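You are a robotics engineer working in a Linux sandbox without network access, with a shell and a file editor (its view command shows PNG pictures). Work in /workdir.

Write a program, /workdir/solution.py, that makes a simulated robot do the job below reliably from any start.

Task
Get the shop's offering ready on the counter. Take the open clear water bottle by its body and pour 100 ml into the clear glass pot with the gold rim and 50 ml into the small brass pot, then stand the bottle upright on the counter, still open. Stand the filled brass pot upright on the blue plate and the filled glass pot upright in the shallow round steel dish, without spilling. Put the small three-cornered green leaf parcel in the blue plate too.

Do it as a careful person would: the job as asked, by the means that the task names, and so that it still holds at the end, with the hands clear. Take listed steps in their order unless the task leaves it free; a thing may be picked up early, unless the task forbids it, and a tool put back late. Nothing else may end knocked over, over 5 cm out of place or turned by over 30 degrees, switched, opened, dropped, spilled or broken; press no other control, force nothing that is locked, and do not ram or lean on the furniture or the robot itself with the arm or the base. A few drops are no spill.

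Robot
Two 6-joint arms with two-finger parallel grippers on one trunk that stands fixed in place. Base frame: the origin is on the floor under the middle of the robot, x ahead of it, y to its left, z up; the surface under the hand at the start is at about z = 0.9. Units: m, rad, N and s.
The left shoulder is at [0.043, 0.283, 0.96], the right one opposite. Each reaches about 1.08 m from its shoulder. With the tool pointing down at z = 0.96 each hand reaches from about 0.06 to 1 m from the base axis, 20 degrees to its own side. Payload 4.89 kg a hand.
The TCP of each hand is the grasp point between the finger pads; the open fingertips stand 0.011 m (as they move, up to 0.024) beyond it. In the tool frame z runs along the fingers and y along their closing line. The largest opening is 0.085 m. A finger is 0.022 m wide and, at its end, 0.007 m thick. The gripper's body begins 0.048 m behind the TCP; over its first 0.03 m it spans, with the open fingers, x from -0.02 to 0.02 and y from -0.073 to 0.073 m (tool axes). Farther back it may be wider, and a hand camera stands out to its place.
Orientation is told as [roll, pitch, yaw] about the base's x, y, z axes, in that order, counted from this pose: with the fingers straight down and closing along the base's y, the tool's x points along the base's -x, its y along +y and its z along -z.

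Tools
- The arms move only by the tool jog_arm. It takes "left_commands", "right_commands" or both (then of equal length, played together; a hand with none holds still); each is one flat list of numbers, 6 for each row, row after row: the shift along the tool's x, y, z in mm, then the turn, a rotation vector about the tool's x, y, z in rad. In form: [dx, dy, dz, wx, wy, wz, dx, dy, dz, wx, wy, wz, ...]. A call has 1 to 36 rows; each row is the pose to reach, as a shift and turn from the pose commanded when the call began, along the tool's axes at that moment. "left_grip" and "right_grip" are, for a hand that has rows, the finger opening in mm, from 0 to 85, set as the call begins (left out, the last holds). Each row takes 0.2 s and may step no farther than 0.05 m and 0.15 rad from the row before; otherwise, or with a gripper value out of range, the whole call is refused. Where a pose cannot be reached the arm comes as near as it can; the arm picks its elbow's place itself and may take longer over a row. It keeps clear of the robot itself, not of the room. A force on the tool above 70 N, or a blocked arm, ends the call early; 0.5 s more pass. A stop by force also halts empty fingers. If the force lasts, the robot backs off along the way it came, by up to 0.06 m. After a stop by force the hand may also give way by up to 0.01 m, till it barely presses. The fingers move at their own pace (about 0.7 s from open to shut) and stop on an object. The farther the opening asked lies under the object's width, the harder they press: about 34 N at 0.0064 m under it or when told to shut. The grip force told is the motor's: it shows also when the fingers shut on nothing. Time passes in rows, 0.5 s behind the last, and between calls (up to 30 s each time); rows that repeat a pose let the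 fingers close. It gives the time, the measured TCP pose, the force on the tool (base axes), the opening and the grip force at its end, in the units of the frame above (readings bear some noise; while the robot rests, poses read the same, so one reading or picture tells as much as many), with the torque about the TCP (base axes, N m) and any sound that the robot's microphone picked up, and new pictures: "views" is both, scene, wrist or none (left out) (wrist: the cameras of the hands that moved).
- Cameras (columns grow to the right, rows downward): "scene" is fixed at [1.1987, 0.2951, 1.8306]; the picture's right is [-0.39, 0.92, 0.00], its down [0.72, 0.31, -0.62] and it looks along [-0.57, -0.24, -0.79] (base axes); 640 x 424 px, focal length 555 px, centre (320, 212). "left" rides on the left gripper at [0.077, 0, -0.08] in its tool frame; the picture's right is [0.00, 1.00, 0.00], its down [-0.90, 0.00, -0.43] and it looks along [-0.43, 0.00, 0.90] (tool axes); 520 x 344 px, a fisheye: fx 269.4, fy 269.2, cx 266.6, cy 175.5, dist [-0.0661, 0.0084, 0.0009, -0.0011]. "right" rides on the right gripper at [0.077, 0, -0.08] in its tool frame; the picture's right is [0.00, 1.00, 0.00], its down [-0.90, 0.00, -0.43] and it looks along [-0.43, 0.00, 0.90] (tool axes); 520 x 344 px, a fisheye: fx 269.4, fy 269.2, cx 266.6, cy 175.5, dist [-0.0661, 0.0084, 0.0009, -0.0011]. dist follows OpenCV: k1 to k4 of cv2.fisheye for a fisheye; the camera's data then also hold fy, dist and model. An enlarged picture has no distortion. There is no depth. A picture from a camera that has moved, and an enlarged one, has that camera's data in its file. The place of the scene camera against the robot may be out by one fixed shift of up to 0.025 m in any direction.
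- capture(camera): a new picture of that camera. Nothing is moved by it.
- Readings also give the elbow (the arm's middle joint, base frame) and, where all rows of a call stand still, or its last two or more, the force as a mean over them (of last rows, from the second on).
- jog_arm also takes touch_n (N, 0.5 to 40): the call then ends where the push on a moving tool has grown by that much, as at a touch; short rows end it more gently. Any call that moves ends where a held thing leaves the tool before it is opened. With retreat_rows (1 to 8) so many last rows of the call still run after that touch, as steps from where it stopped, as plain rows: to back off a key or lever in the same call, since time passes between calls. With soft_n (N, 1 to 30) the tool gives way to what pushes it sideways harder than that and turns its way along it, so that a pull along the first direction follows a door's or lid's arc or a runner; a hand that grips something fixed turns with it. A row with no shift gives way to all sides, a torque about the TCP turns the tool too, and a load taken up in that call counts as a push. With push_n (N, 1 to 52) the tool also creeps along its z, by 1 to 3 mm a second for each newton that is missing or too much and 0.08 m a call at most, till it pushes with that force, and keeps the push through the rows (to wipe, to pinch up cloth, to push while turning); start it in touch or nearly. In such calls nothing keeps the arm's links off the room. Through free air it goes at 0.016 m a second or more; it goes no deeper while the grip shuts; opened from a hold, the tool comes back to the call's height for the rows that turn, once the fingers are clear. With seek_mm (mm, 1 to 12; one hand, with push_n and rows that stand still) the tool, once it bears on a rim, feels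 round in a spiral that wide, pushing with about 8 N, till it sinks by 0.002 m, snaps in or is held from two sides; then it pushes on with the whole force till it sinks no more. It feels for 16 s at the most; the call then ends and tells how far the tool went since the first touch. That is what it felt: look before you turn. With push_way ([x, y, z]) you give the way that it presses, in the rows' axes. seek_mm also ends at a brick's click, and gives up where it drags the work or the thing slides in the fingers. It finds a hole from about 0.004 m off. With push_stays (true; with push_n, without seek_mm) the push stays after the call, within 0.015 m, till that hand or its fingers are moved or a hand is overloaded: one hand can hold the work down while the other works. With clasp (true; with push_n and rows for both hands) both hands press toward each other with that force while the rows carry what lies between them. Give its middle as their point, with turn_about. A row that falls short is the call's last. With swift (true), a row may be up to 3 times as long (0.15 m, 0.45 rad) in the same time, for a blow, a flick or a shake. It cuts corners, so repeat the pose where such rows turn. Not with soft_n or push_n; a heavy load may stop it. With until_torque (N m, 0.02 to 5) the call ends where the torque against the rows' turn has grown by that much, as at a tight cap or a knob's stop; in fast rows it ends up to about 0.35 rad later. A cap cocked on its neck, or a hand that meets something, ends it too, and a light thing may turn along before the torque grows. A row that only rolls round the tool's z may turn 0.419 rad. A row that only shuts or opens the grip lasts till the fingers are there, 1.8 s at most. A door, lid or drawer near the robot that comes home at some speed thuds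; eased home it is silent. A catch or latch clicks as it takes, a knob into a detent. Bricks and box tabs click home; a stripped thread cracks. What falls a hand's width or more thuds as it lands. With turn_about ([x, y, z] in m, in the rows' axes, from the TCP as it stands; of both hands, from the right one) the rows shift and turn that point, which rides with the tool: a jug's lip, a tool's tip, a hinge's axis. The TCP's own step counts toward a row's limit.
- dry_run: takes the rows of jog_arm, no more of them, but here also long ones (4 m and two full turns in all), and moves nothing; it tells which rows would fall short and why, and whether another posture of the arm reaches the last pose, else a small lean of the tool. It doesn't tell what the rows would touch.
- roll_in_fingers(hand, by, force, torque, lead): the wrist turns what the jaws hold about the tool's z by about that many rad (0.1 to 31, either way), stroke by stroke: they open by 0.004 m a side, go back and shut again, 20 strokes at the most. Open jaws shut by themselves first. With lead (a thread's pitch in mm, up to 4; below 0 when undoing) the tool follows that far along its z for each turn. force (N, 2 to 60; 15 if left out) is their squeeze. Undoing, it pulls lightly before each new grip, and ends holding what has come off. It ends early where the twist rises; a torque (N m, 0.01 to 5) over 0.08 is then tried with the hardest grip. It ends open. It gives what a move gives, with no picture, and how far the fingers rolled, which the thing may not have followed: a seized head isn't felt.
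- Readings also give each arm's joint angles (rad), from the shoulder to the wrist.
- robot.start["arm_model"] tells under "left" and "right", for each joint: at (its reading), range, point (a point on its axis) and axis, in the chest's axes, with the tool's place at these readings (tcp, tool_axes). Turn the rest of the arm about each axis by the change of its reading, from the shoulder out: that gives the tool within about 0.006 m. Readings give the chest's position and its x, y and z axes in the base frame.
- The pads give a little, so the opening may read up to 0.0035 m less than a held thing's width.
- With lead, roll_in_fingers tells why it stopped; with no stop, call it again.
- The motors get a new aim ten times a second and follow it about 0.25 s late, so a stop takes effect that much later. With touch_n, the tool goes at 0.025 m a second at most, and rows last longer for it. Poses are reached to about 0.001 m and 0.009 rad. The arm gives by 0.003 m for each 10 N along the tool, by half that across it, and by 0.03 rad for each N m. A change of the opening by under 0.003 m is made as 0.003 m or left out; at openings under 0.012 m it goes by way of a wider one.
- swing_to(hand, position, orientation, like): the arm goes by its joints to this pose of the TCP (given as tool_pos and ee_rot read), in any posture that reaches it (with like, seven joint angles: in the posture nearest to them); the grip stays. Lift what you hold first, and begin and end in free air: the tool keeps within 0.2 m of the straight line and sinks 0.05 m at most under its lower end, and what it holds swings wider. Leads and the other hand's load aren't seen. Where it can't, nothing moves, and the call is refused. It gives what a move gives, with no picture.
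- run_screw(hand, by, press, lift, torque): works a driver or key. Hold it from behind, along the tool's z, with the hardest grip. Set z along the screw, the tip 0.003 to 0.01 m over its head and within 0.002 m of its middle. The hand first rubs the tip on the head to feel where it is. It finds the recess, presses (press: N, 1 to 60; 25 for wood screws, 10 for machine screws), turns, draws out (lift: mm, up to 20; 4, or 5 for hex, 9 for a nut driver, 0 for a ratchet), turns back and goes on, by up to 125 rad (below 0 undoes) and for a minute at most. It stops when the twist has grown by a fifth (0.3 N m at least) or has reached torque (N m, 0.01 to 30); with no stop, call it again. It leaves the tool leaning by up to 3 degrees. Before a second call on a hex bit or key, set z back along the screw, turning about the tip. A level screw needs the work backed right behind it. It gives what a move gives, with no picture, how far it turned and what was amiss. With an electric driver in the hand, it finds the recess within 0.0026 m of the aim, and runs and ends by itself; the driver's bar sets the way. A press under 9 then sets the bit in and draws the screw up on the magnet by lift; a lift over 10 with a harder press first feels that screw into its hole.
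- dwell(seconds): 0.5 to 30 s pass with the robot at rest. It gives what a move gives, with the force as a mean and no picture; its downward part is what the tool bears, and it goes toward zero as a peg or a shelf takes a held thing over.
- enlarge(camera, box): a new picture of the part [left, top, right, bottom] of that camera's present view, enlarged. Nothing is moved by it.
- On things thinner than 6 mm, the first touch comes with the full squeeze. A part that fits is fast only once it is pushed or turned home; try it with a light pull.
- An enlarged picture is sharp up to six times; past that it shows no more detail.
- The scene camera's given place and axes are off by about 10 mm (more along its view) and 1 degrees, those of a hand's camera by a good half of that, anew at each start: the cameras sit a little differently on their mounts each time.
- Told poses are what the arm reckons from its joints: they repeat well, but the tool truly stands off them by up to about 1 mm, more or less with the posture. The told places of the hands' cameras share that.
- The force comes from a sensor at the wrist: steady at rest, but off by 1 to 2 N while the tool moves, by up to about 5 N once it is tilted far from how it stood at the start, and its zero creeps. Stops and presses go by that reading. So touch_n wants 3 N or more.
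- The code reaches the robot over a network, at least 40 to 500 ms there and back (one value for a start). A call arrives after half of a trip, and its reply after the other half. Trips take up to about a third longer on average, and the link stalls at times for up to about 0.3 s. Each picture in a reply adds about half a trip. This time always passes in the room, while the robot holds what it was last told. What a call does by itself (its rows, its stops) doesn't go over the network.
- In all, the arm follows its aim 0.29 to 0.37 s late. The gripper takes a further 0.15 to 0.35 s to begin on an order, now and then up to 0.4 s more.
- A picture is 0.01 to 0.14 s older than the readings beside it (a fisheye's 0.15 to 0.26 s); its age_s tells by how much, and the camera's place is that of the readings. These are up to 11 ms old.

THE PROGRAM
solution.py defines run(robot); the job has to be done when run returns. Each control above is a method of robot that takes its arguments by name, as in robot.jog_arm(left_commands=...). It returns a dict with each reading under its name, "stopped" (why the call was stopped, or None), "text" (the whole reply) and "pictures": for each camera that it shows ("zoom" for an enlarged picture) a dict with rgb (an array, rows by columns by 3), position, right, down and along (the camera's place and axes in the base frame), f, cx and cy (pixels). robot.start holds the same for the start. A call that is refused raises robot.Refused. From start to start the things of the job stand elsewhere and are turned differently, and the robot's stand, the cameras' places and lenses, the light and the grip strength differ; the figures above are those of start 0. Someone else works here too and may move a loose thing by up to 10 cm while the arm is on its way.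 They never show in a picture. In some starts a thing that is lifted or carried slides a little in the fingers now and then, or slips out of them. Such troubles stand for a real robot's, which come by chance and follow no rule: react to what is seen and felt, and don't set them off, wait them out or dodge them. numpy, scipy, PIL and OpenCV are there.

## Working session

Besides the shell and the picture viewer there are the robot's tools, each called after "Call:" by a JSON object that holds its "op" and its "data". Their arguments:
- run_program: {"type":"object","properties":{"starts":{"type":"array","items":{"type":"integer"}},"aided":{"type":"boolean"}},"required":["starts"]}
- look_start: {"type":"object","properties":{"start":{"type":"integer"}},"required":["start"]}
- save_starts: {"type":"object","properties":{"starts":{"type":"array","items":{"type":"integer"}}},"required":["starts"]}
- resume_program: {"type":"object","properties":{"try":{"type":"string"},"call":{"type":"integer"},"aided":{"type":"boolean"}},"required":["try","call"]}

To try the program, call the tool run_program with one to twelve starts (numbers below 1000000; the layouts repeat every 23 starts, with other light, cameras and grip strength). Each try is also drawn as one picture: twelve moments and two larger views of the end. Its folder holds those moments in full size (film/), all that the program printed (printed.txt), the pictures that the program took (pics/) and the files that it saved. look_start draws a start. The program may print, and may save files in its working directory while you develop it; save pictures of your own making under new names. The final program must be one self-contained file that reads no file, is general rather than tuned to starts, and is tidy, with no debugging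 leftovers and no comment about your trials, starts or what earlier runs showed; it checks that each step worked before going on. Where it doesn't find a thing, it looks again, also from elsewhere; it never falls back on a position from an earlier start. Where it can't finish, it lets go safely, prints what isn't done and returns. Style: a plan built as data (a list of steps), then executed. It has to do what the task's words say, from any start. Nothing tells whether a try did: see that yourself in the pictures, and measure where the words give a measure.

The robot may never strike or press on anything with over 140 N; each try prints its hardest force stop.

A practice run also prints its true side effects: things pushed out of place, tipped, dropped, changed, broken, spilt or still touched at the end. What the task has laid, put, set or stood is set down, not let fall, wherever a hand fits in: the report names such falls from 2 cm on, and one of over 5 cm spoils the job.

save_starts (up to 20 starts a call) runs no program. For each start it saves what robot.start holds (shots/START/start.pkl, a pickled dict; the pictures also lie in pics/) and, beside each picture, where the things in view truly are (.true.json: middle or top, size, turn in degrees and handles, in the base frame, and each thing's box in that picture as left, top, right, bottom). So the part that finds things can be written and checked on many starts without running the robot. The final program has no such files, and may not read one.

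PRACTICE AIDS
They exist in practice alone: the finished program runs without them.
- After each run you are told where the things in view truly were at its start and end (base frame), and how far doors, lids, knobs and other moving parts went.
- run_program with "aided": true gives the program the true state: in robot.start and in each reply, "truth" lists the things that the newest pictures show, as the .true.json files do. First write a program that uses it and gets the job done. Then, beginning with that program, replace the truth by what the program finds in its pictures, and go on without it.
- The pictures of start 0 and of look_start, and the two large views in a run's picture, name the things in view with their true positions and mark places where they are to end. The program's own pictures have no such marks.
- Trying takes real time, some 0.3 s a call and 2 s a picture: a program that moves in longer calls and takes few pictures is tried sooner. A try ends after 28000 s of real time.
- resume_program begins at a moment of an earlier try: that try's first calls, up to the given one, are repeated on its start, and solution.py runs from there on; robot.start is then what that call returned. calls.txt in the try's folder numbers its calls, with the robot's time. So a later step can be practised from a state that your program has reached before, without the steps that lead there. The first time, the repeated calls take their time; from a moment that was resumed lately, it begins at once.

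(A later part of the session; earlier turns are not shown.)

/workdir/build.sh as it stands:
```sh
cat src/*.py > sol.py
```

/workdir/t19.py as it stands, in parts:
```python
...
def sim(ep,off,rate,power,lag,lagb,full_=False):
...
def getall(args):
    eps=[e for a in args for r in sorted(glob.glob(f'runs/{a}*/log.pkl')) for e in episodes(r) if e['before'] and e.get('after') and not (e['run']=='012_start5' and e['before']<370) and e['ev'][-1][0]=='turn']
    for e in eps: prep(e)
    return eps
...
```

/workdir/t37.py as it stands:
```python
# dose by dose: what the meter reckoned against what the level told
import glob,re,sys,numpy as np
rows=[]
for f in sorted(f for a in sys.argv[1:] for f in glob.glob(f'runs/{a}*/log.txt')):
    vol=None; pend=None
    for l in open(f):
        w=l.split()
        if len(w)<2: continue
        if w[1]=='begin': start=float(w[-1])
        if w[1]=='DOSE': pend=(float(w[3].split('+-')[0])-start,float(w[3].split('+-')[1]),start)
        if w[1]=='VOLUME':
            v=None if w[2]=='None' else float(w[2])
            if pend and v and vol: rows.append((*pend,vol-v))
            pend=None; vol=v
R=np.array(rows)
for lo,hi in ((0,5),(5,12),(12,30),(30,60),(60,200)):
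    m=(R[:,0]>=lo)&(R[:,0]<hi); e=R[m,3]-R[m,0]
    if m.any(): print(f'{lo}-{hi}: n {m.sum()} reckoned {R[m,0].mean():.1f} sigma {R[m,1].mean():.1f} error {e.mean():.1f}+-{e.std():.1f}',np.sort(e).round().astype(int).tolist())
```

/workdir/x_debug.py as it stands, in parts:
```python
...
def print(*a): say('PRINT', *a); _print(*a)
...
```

```bash
cd /workdir && cp -r src src_018
python3 t37.py 018; for s in 1011; do grep -E 'weigh|turn|DOSE|begin|GAUGE|level|ring' runs/018_start$s/log.txt | awk '$1>60 && $1<175' | cut -c1-90; done; grep -h LANDED runs/018*/log.txt | awk '{k=$3; a[k]=a[k]" "$NF} END{for(k in a) print k":"a[k]}'; grep -hE 'UNSEEN|MOVED|STOP|VOLUME None|DRY' runs/018*/log.txt | cut -c8-60 | sort | uniq -c
```

```text
0-5: n 6 reckoned 3.5 sigma 2.9 error 1.9+-2.3 [-1, 0, 1, 2, 4, 6]
5-12: n 9 reckoned 8.4 sigma 3.7 error 1.4+-5.5 [-4, -4, -2, -1, -1, 0, 2, 7, 14]
12-30: n 10 reckoned 16.6 sigma 3.4 error 0.1+-3.5 [-8, -3, -2, 0, 0, 1, 2, 2, 4, 4]
30-60: n 9 reckoned 38.4 sigma 5.8 error 1.2+-7.1 [-16, -4, -2, 1, 3, 5, 5, 7, 10]
60-200: n 10 reckoned 78.5 sigma 7.3 error 3.9+-6.6 [-8, -1, -1, 1, 2, 4, 6, 7, 13, 16]
  80.2   ring left 0.5 [ 0.5925 -0.2371  1.1736] #86
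  80.2   ring scene 0.55 [ 0.5958 -0.2128  1.1788] #87
  80.2   hold turn 0.45 ring [ 1.2  0.  -2.3] w 0.0645 sd 0.5
  82.2   level left [0.136  0.6891] 452.9 #89
  82.2   level scene [0.137  0.7604] 456.3 #90
  88.7   ring left 0.53 [ 0.7155 -0.2117  1.0072] #92
  88.7   ring scene 0.36 [ 0.7157 -0.2135  1.007 ] #93
  88.7   hold turn 0.41 ring [ 1.1  0.  -0.3] w 0.0648 sd 0.5
  92.1   begin 81.59 poured 0.0
  93.3   weigh -1.28 81.59 poured 0.0+-0.0 excess -131+-14
  94.6   turn 86.56 poured 0.6+-0.4 excess 72+-14
  95.7   weigh -1.57 86.56 poured 8.8+-3.4 excess 64+-11
  96.9   weigh -1.48 86.56 poured 17.7+-3.7 excess 55+-6
  98.1   weigh -1.41 86.56 poured 24.7+-3.8 excess 48+-5
  99.3   weigh -1.36 86.56 poured 29.9+-3.9 excess 42+-5
 100.6   turn 87.28 poured 36.6+-4.4 excess 68+-4
 101.8   weigh -1.50 87.28 poured 44.5+-4.9 excess 60+-5
 102.9   weigh -1.47 87.28 poured 50.4+-5.6 excess 52+-6
 104.1   weigh -1.39 87.28 poured 57.2+-5.2 excess 46+-5
 105.3   weigh -1.35 87.28 poured 61.9+-5.1 excess 41+-4
 106.5   weigh -1.33 87.28 poured 65.3+-5.1 excess 37+-4
 107.8   weigh -1.30 87.28 poured 68.4+-5.2 excess 33+-5
 109.0   weigh -1.29 87.28 poured 70.6+-5.5 excess 30+-5
 110.1   weigh -1.27 87.28 poured 72.4+-5.6 excess 28+-5
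 111.3   weigh -1.19 87.28 poured 75.5+-5.8 excess 28+-6
 113.9   DOSE poured 78.4+-6.3 excess -230+-5
 120.4   ring left 0.52 [ 0.5913 -0.2389  1.1737] #116
 120.4   ring scene 0.55 [ 0.5949 -0.2144  1.179 ] #117
 120.4   hold turn 0.49 ring [ 1.3  0.  -2.5] w 0.0645 sd 0.5
 122.4   level left [0.109  0.5801] 361.7 #119
 122.4   level scene [0.1108 0.618 ] 367.8 #120
 122.4   GAUGE 90.9 -> poured 89.7+-2.4 excess -223+-7
 129.0   ring left 0.52 [ 0.7162 -0.2123  1.004 ] #122
 129.0   ring scene 0.35 [ 0.7161 -0.2141  1.0037] #123
 129.0   hold turn 0.45 ring [ 1.2  0.  -0.3] w 0.0648 sd 0.4
 132.4   begin 83.20 poured 89.7
 133.6   weigh -0.57 83.20 poured 89.7+-1.9 excess -143+-8
 134.8   turn 87.16 poured 89.7+-1.9 excess 27+-8
 136.0   weigh -0.96 87.23 poured 91.2+-2.2 excess 28+-8
 137.2   weigh -0.96 87.23 poured 92.7+-2.4 excess 24+-7
 138.4   weigh -1.02 87.23 poured 92.8+-2.3 excess 19+-8
 139.7   weigh -1.03 87.23 poured 92.8+-2.1 excess 15+-10
 140.9   weigh -1.04 87.23 poured 92.9+-2.1 excess 10+-11
 142.1   weigh -1.05 87.23 poured 92.4+-2.1 excess 4+-12
 143.3   weigh -1.04 87.23 poured 92.3+-2.2 excess 2+-11
 144.7   turn 87.59 poured 92.7+-2.6 excess 17+-11
 145.8   weigh -1.05 87.59 poured 93.4+-3.2 excess 17+-11
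 147.1   weigh -1.07 87.59 poured 93.1+-3.1 excess 13+-9
 148.3   weigh -1.02 87.59 poured 95.4+-4.5 excess 16+-10
 149.5   weigh -1.04 87.59 poured 94.8+-4.5 excess 13+-9
 150.7   weigh -1.01 87.59 poured 96.7+-5.5 excess 14+-9
 151.8   weigh -1.02 87.59 poured 96.4+-5.5 excess 13+-8
 153.0   weigh -1.03 87.59 poured 95.5+-4.8 excess 11+-9
 154.3   weigh -1.02 87.59 poured 95.5+-4.9 excess 10+-9
 155.5   weigh -1.04 87.59 poured 94.9+-4.4 excess 8+-8
 156.7   weigh -1.06 87.59 poured 94.1+-3.5 excess 7+-8
 157.9   weigh -1.02 87.59 poured 94.7+-3.9 excess 7+-8
 159.1   weigh -1.03 87.59 poured 94.7+-3.8 excess 7+-8
 160.3   weigh -1.05 87.59 poured 94.5+-3.5 excess 6+-9
 161.6   weigh -1.04 87.59 poured 94.7+-3.6 excess 5+-9
 162.8   weigh -1.02 87.59 poured 94.9+-3.8 excess 5+-10
 164.0   weigh -1.06 87.59 poured 94.7+-3.7 excess 4+-10
 165.3   weigh -1.03 87.59 poured 95.0+-3.9 excess 4+-10
 166.5   weigh -1.03 87.59 poured 95.1+-4.1 excess 4+-10
 167.7   weigh -1.01 87.59 poured 95.6+-4.7 excess 4+-10
 168.9   weigh -0.99 87.59 poured 96.3+-5.0 excess 6+-10
 170.1   weigh -0.96 87.59 poured 98.0+-6.2 excess 9+-11
 171.3   weigh -0.98 87.59 poured 98.1+-6.2 excess 8+-10
 173.2   DOSE poured 98.4+-6.3 excess -252+-9
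parcel: 11.5 14.4 11.9 9.6 13.4 16.4 12.6 15.5 11.9 14.0
glass: 3.4 0.1 2.5 0.1 2.5 0.1 3.5 0.0 4.2 5.9 2.6 -0.2 3.5 0.0 3.0 0.0 4.4 -0.3 2.5
bottle: 0.2 1.1 -0.3 0.3 0.3 -0.4 -8.3 0.8 -0.2 0.1
brass: 0.1 0.3 0.3 0.0 -0.2 0.0 0.0 -0.1 -0.2 0.0 0.4 0.2 -0.5 -0.3 0.3 -0.1 0.9 -0.3 0.5 -0.3
      1 STOP stopped in row 3 (left hand): the held thing lef
      1 STOP stopped in row 6 (left hand): the held thing lef
      3 VOLUME None
```

```bash
cd /workdir && sed -n '/STEP pour 50/,/STEP stand the bottle/p' runs/018_start1019/log.txt | grep -E 'weigh|turn|DOSE|begin|GAUGE|level' | cut -c1-90; for d in runs/018*; do echo "$d $(grep -E 'GAUGE' $d/log.txt | awk '{printf "%.0f ",$3}') | $(grep -E 'DOSE' $d/log.txt | awk '{printf "%s ",$4}')"; done
```

```text
 188.1   hold turn 0.88 ring [ 2.4  0.  -1.4] w 0.0632 sd 0.5
 190.7   level right [0.1502 0.7304] 500.8 #154
 190.7   level scene [0.1538 0.8109] 513.0 #155
 197.8   hold turn 0.84 ring [ 2.3  0.  -3.5] w 0.0636 sd 0.5
 202.2   begin 80.13 poured 0.0
 203.5   weigh -7.13 80.13 poured 0.0+-0.0 excess -124+-14
 204.9   turn 85.54 poured 0.7+-0.4 excess 77+-13
 206.3   weigh -7.07 85.54 poured 13.3+-4.5 excess 65+-10
 207.6   weigh -6.90 85.54 poured 32.5+-6.5 excess 61+-7
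 209.6   DOSE poured 42.1+-7.8 excess -171+-5
 216.1   hold turn 1.09 ring [ 2.9  0.  -2.5] w 0.0632 sd 0.5
 218.7   level right [0.1388 0.5974] 462.5 #172
 218.7   level scene [0.1424 0.7274] 474.6 #173
 218.7   GAUGE 38.3 -> poured 38.6+-2.2 excess -173+-4
 225.7   hold turn 0.77 ring [ 2.1  0.  -3.5] w 0.0636 sd 0.5
 230.2   begin 81.25 poured 38.6
 231.5   weigh -6.72 81.25 poured 38.6+-2.0 excess -120+-6
 232.9   turn 85.18 poured 38.7+-2.0 excess 35+-6
 234.2   weigh -6.96 85.07 poured 41.0+-2.1 excess 28+-6
 235.5   weigh -7.00 85.07 poured 42.7+-2.3 excess 23+-6
 236.9   weigh -7.03 85.07 poured 43.3+-2.4 excess 17+-8
 238.2   weigh -7.05 85.07 poured 44.0+-2.4 excess 13+-8
 239.6   weigh -7.03 85.07 poured 44.5+-2.6 excess 11+-8
 241.0   weigh -7.05 85.07 poured 44.8+-2.8 excess 9+-7
 242.4   weigh -7.06 85.07 poured 44.7+-3.1 excess 7+-8
 243.8   weigh -7.06 85.07 poured 44.7+-3.3 excess 6+-8
 245.2   weigh -7.07 85.07 poured 44.5+-3.5 excess 5+-8
 246.6   weigh -7.08 85.07 poured 44.3+-3.6 excess 4+-8
 248.0   weigh -7.10 85.07 poured 43.9+-3.7 excess 2+-9
 249.5   turn 85.57 poured 44.3+-3.9 excess 24+-8
 250.8   weigh -7.00 85.57 poured 45.7+-4.3 excess 22+-8
 253.8   DOSE poured 48.5+-5.2 excess -204+-7
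 260.4   hold turn 1.08 ring [ 2.9  0.  -2.7] w 0.0632 sd 0.5
 263.0   level right [0.1339 0.6455] 445.9 #201
 263.0   level scene [0.1371 0.7798] 456.7 #202
 263.0   GAUGE 55.2 -> poured 54.7+-1.6 excess -199+-2
runs/018_start1011 91 114 44 50  | 78.4+-6.3 98.4+-6.3 36.4+-4.5 48.8+-2.8 
runs/018_start1012 86 102 39 45 52  | 78.7+-9.4 98.1+-4.3 34.4+-5.0 47.7+-2.9 49.1+-2.2 
runs/018_start1013 71 94 104  | 78.5+-6.5 94.3+-3.9 98.7+-4.8 37.5+-4.4 48.4+-2.9 
runs/018_start1014 82 90 94 97 47 52  | 77.9+-6.4 97.8+-2.9 99.7+-4.2 99.3+-2.9 37.3+-5.3 48.1+-2.5 
runs/018_start1015 77 94 98 38 50  | 77.8+-6.3 97.5+-2.9 99.3+-3.1 34.5+-4.9 47.8+-2.9 
runs/018_start1016 80 101 40 47  | 79.0+-9.6 96.5+-3.5 55.4+-9.8 48.1+-3.0 48.9+-1.8 
runs/018_start1017 85 100 37 49  | 78.9+-6.6 97.0+-3.0 35.6+-4.1 48.5+-2.9 
runs/018_start1018 81 99 41 48  | 79.2+-7.2 98.2+-3.6 35.5+-4.9 48.7+-3.0 
runs/018_start1019 94 99 38 55  | 78.1+-6.2 98.2+-3.0 42.1+-7.8 48.5+-5.2 
runs/018_start1020 78 100 32 46 50  | 78.9+-8.4 98.1+-3.3 34.3+-5.7 47.8+-3.5 49.0+-2.1 
```

```bash
cd /workdir && sh build.sh && sed -i 's/print(ep\[.run.\],.V.,.*segs)/print(ep["run"][-4:],"off",round(off),"model",round(p),"level",round(d),[[int(round(v)) for v in s][:14] for s in segs if s])/' t19b.py && python3 t19b.py -v 018 | cut -c1-170
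```

```text
rate,power,lag,lagback,scale,off,slope [18.572  1.936  0.483  1.141  0.999 -3.726  0.668] +- [2.23 0.1  0.12 0.58 0.   3.53 1.6 ] runs [ 6.  2.  2. -5. -5.  1.  3. -5.  5
1011 off 3 model 90 level 91 [[-2, -3, -4], [-5, -3, -4, -5, -5, -7, -7, 0]]
1011 off 2 model 21 level 23 [[-1, -7, -9, -10, -12, -11], [-4, 0, -4, -2, -4, -6, -6, -9, -11, -8, -10, -12, -12, -10]]
1011 off 0 model 43 level 44 [[-2, -3, -1]]
1011 off 3 model 6 level 7 [[-1]]
1012 off -2 model 86 level 85 [[1, 2], [-1, -2, -2, -1, 2, 1, 1, -1, -1, -6, -4, -6, -4, -6], [-3, 1]]
1012 off -2 model 17 level 17 []
1012 off -1 model 39 level 39 [[-2, 0]]
1012 off -5 model 7 level 5 []
1012 off 2 model 5 level 7 []
1013 off 1 model 71 level 71 [[3, 4, 7], [1, 1, 2, -3, -2]]
1013 off -4 model 24 level 23 []
1013 off -3 model 10 level 11 [[-6, -8, -7, -6, -6, -10, -10, -12, -8, -16]]
1014 off -6 model 81 level 82 [[1, -1], [0, 4, -1], [0]]
1014 off -14 model 10 level 8 [[-2, 0, 3]]
1014 off -13 model 6 level 4 [[-2, 6]]
1014 off -11 model 4 level 3 [[4]]
1014 off -8 model 45 level 47 [[-3, -4, -9, -12, -6, -2]]
1014 off -8 model 2 level 5 []
1015 off -10 model 78 level 77 [[0, -1], [2, 6, 8]]
1015 off -12 model 18 level 17 [[-2, -2, 1]]
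1015 off -13 model 4 level 3 [[2, 0, -1, -2, -4, -4, -8, -8, -4, -5, -7, -5, -5]]
1015 off -3 model 37 level 38 [[1, 0]]
1015 off -1 model 10 level 13 []
1016 off -5 model 80 level 80 [[-7, -2], [4, 9, 8, 5, 3, -3, 1, 2, 1, -3, -2, -1, -2, 1]]
1016 off -5 model 22 level 21 []
1016 off -1 model 40 level 40 [[10]]
1016 off 1 model 6 level 7 []
1017 off 2 model 85 level 85 [[-1, 0], [-3, 2, 0]]
1017 off 3 model 14 level 15 []
1017 off -2 model 37 level 37 [[1, -2, -1, 1, 2]]
1017 off -3 model 12 level 12 [[-2]]
1018 off -8 model 80 level 81 [[-3, -3], [4, 4, 5, 2, 3, 4, 1, -1, 2, 4, 2, 4, 5]]
1018 off -11 model 19 level 19 []
1018 off -8 model 40 level 41 [[-4, -2, -6, 0]]
1018 off -9 model 7 level 7 [[4, 1, 0]]
1019 off 11 model 92 level 94 [[-4, -5], [1, -1, 4, -1, 4, 4, 5, 3, 2]]
1019 off 3 model 4 level 5 []
1019 off -1 model 40 level 38 [[6]]
1019 off -4 model 16 level 17 [[-5, -9, -12, -10, -13, -15, -15, -17, -18, -20]]
1020 off -8 model 78 level 78 [[1, 0, 2], [2, 1, 1, 2, 2, -1, -1, -2, -6, -6, -4, -3, -6, -4]]
1020 off -9 model 22 level 22 [[0, 1, -3, 1]]
1020 off -9 model 33 level 32 [[3]]
1020 off -10 model 13 level 13 [[-3]]
1020 off -7 model 2 level 4 []
```

```bash
cd /workdir && cat > t41.py <<'E'
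# flow law against the level alone (no weights): offsets per dose, and how well one dose foretells the next
from t19 import *
eps=[e for e in getall(sys.argv[1:]) if e['before']-e['after']>-5 and e['after']>150]; runs=sorted({e['run'] for e in eps})
def res(x):
    return np.r_[[(sim(ep,x[3]+x[4]*(ep['before']-450)/100+x[5+runs.index(ep['run'])]+x[5+len(runs)+k],x[0],2,x[1],x[2])[1]-ep['before']+ep['after'])/1.7 for k,ep in enumerate(eps)],x[5:5+len(runs)]/7,x[5+len(runs):]/3,(x[1]-.5)/.2,(x[2]-.6)/.2]
x0=np.r_[15,.5,.6,0,0,np.zeros(len(runs)+len(eps))]
S=np.zeros((len(res(x0)),len(x0))); S[:,:5]=1; S[np.arange(len(eps),len(S)-2),np.arange(5,len(x0))]=1
for k,ep in enumerate(eps): S[k,5+runs.index(ep['run'])]=S[k,5+len(runs)+k]=1
r=least_squares(res,x0,jac_sparsity=S,x_scale=np.r_[1,.1,.1,[3]*(len(x0)-3)],max_nfev=30,loss='soft_l1',f_scale=2); J=r.jac.toarray()
print('rate,lag,lagback,off,slope',r.x[:5].round(2),np.sqrt(np.diag(np.linalg.inv(J.T@J)))[:5].round(2),'cost',r.cost,len(eps))
for run in runs:
    o=[]
    for ep in eps:
        if ep['run']==run:
            d=ep['before']-ep['after']; f=lambda off:sim(ep,r.x[3]+r.x[4]*(ep['before']-450)/100+off,r.x[0],2,r.x[1],r.x[2])[1]-d
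            o.append(f'{d:.0f}:{brentq(f,-80,80):+.0f}' if f(-80)*f(80)<0 else f'{d:.0f}:?')
    print(run,' '.join(o))
E
time python3 t41.py 015 016 017 018
```

```text
rate,lag,lagback,off,slope [16.82  0.48  0.6  -0.91 -0.53] [1.52 0.17 0.17 2.07 0.78] cost 74.80483924433986 112
015_start1001 7:-22 1:? -2:? 9:+29 45:-10 7:-3
015_start1002 94:-5 11:-4 50:-5
015_start1003 98:+4 4:+10 48:-13 7:+3
015_start1004 101:-12 6:+1 54:+0
015_start1005 82:-13 18:-12 3:-5 43:-11 10:-4
015_start1006 102:-7 48:-10 2:-17
015_start1007 95:+2 7:+4 44:+3 3:+3 -1:?
015_start1008 97:+3 5:+7 51:+4
015_start1009 105:+8 54:+5
015_start1010 96:-3 9:+1 49:-4
016_start1001 111:-16 48:-13 3:-6
016_start1004 88:+4 15:+5 49:+5
016_start1006 96:-2 7:+2 50:-0
016_start1009 90:+2 12:+5 45:+3 3:+5 3:+3
017_start1002 100:-6 2:-2 47:-13 3:-8 64:-6 1:-13 3:-9
017_start1004 76:+8 57:+10 67:+10
017_start1007 95:+1 8:+4 56:+9 68:-2
017_start1008 117:+20 49:+2 9:+31
018_start1011 91:+8 23:+6 44:+6 7:+8
018_start1012 86:+1 17:+4 39:+5 5:-5 7:+13
018_start1013 71:+5 23:+3 11:+2
018_start1014 82:-1 8:-15 4:-14 3:-11 47:-2 5:+11
018_start1015 77:-5 17:-9 3:-11 38:+4 13:+11
018_start1016 80:-2 21:+2 40:+6 7:+9
018_start1017 85:+8 15:+12 37:+2 12:+1
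018_start1018 81:-5 19:-6 41:-4 7:-6
018_start1019 94:+17 5:+14 38:+5 17:+1
018_start1020 78:-5 22:-5 32:-2 13:-4 4:+3
real	0m5.807s
user	0m5.577s
sys	0m0.318s
```

```bash
cd /workdir && ls && wc -l src/* && cat src/e_water.py
```

```text
build.sh
dev.py
dev.sh
dish.pkl
ed.py
exp1.py
exp2.py
exp3.py
exp4.py
exp5.py
exp6.py
exp7.py
exp8.py
lg.sh
lib.py
mont.py
pics
rl.py
runs
shore.pkl
shots
sights.pkl
sol.py
solution.py
src
src_015
src_018
start0
t1.py
t10.py
t11.py
t12.py
t13.py
t14.py
t15.py
t16.py
t17.py
t18.py
t19.py
t19b.py
t2.py
t20.py
t21.py
t22.py
t23.py
t24.py
t25.py
t26.py
t27.py
t28.py
t29.py
t3.py
t30.py
t31.py
t32.py
t33.py
t34.py
t35.py
t36.py
t37.py
t38.py
t39.py
t4.py
t40.py
t41.py
t5.py
t6.py
t7.py
t8.py
t9.py
view
views.pkl
x_common.py
x_debug.py
  109 src/a_head.py
   56 src/b_things.py
  281 src/c_vision.py
  239 src/d_arms.py
  162 src/e_water.py
  262 src/f_eyes.py
  255 src/g_planner.py
  496 src/h_job.py
 1860 total

# ---------------------------------------------------------------------------------------------
# Water
# ---------------------------------------------------------------------------------------------

MOUTH_Z = KINDS["bottle"].height
SLICES = np.arange(0.0025, MOUTH_Z, 0.001)
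BORE = np.interp(SLICES, [0.0, 0.2, 0.215, 0.262], [0.0328, 0.0328, 0.0297, 0.0118])
MENISCUS = 0.0007                       # the shoreline shows so far inside the wall
FILLS = np.cumsum(np.pi * BORE ** 2) * 1e3
LIP = np.array([0.0128, 0.0, MOUTH_Z])
SILL = 0.0015                           # water begins to run when it stands so far above the lip
WEIR_HEAD, WEIR_FLOW = 0.005, 14.0      # ml/s at this head; the flow goes with the head's square
FLOW_LAG = 0.55                         # seconds from a row to the change of the stream
ML_WEIGHT = 0.00981
WEIGH_ERROR, LEVEL_ERROR = 1.5, 2.0     # ml
LEAST_EXCESS, CALM_EXCESS = 20.0, 70.0  # ml above the sill, for a thin and for a full stream
DOSES = (0.0, 22.0, 50.0, 100.0)        # ml still missing
RESERVES = (0.5, 1.5, 14.0, 21.0)       # and how much of that is left for the next dose
BLIND_SECONDS = 3.5                     # from a tilt to the earliest stop that rests on weighing
FORESIGHT = 5.0                         # seconds for which a pour is reckoned ahead
LEAST_TURN = 0.007                      # rad; the joints do not follow less
BACK_STEP = 0.11                        # rad in a row, when the bottle is taken back


def upright_volume(level):
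    """Millilitres in the upright bottle at a water level."""
    return float(np.interp(level, SLICES + 0.0005, FILLS))


def upright_level(volume):
    return float(np.interp(volume, FILLS, SLICES + 0.0005))


def tilted_volume(tilt, head):
    """Millilitres in the tilted bottle when the water stands `head` above the sill."""
    tilt = np.asarray(tilt)[..., None]
    shore = BORE[-1] + ((SLICES - MOUTH_Z) * np.cos(tilt) - SILL - head) / np.sin(tilt)
    shore = np.clip(shore / BORE, -1, 1)
    return 1e3 * np.sum(BORE ** 2 * (np.arccos(shore) - shore * np.sqrt(1 - shore ** 2)), -1)


def brim_tilt(volume):
    """The tilt at which the water begins to run."""
    return brentq(lambda tilt: tilted_volume(tilt, 0.0) - volume, 0.5, 2.2)


def water_level(picture, bottle, levels):
    """Which of the levels the water has, and the share of its shoreline that was seen there."""
    shores = (np.interp(levels, SLICES, BORE - MENISCUS)[:, None, None] * circle(1, 0, 72)
              + bottle.apply(levels[:, None, None] * UP))
    aside = unit(np.cross(UP, bottle.p - picture.pose.p))
    scores = np.array([picture.edge_share(shores + shift * aside, 1.5)
                       for shift in np.linspace(-0.006, 0.006, 25)])
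    best = gaussian_filter1d(scores, 4.0).max(0).argmax()
    return levels[best], scores[:, max(best - 3, 0):best + 4].max()


class Meter:
    """Follows a pour with a cloud of guesses, which are sifted by the bottle's weight and level.

    The force sensor's zero creeps, and jumps whenever the arm moves, so only readings at one tilt
    can be compared; what runs out in between follows from the flow law.
    """

    def __init__(self, volume, count=4000):
        self.random = np.random.default_rng(1)
        self.tilt, self.time = 0.0, 0.0
        self.volume = volume + 9.0 * self.random.standard_t(4, count)
        self.rate = WEIR_FLOW * (1 + 0.12 * self.random.standard_normal(count))
        self.poured = np.zeros(count)
        self.zero, self.weighed = None, None

    def noise(self, size):
        return size * self.random.standard_normal(len(self.poured))

    def sift(self, misses):
        """Keep the guesses by how well they explain a reading; misses are in standard errors."""
        weights = (1 + misses ** 2 / 6) ** -3.5
        kept = self.random.choice(len(weights), len(weights), p=weights / weights.sum())
        self.volume, self.rate, self.poured = self.volume[kept], self.rate[kept], self.poured[kept]
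        return kept

    def begin(self, time, tilt):
        """The bottle has come to a tilt at which nothing runs yet."""
        self.time, self.tilt, self.zero = time, tilt, None
        self.volume = self.volume + self.noise(3.0)
        self.poured = np.mean(self.poured) + self.noise(min(np.std(self.poured), LEVEL_ERROR))

    def wait(self, time, tilt):
        """Let the water run until `time`, while the bottle turns evenly to `tilt`."""
        count = max(1, int(np.ceil((time - self.time) / 0.05)))
        step = max(time - self.time, 0.0) / count
        tilts = self.tilt + (tilt - self.tilt) * (np.arange(count) + 0.5) / count
        for brim, full in zip(tilted_volume(tilts, 0.0), tilted_volume(tilts, WEIR_HEAD)):
            out = step * self.rate * np.clip((self.volume - brim) / (full - brim), 0, 3) ** 2
            self.volume, self.poured = self.volume - out, self.poured + out
        self.tilt, self.time = tilt, max(time, self.time)

    def turn(self, start, tilt):
        """The bottle is turned in two rows that begin at `start`."""
        self.wait(start + FLOW_LAG, self.tilt)
        self.wait(self.time + 2 * ROW_SECONDS, tilt)
        self.zero = None

    def stop(self, start):
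        """The bottle is taken back in rows that begin at `start`."""
        self.wait(start + FLOW_LAG, self.tilt)
        self.wait(self.time + ROW_SECONDS, self.tilt - BACK_STEP)

    def weigh(self, time, tilt, force):
        self.wait(time, tilt)
        reading = force / ML_WEIGHT
        if self.zero is None:
            self.zero = reading - self.poured + self.noise(WEIGH_ERROR)
        else:
            zero = self.zero + self.noise(1.1 * np.sqrt(time - self.weighed))
            self.zero = zero[self.sift((reading - zero - self.poured) / WEIGH_ERROR)]
        slid = self.random.random(len(self.poured)) < 0.02
        self.volume = self.volume + self.noise(np.where(slid, 20.0, 0.7))
        self.weighed = time

    def gauge(self, poured):
        """Take in what the fall of the water level tells."""
        self.poured = self.poured + self.noise(1.0)
        self.sift((poured - self.poured) / LEVEL_ERROR)
        gap = poured - np.mean(self.poured)
        self.poured = self.poured + gap - np.clip(gap, -LEVEL_ERROR, LEVEL_ERROR)

    def forecast(self, start, seconds, tilt=None):
        """What some guesses end with if the bottle, first turned to `tilt`, is held so long."""
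        future = copy(self)
        future.volume, future.rate, future.poured = (
            values[:300] for values in (self.volume, self.rate, self.poured))
        if tilt:
            future.turn(start, tilt)
        future.stop(start + seconds)
        return future.poured

    def dose(self, wanted):
        """How much is to have been poured after the next dose.

        Too much cannot be taken back, and long doses err most, so they leave some for the next one.
        """
        return wanted - np.interp(wanted - np.mean(self.poured), DOSES, RESERVES)

    def next_tilt(self, start, wanted):
        """The greatest tilt that gives a calm stream and leaves time to weigh before stopping."""
        volume = np.mean(self.volume)
        low, high = (brim_tilt(volume - excess) for excess in (LEAST_EXCESS, CALM_EXCESS))
        for tilt in np.arange(high, low, -0.002):
            if np.quantile(self.forecast(start, BLIND_SECONDS, tilt), 0.9) < wanted:
                return tilt
        return low

    def seconds_left(self, start, wanted):
        """For how long the bottle is yet to be held as it is."""
        for seconds in np.arange(0.0, FORESIGHT, ROW_SECONDS):
            if np.mean(self.forecast(start, seconds + ROW_SECONDS / 2)) > wanted:
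                return seconds
        return FORESIGHT
```

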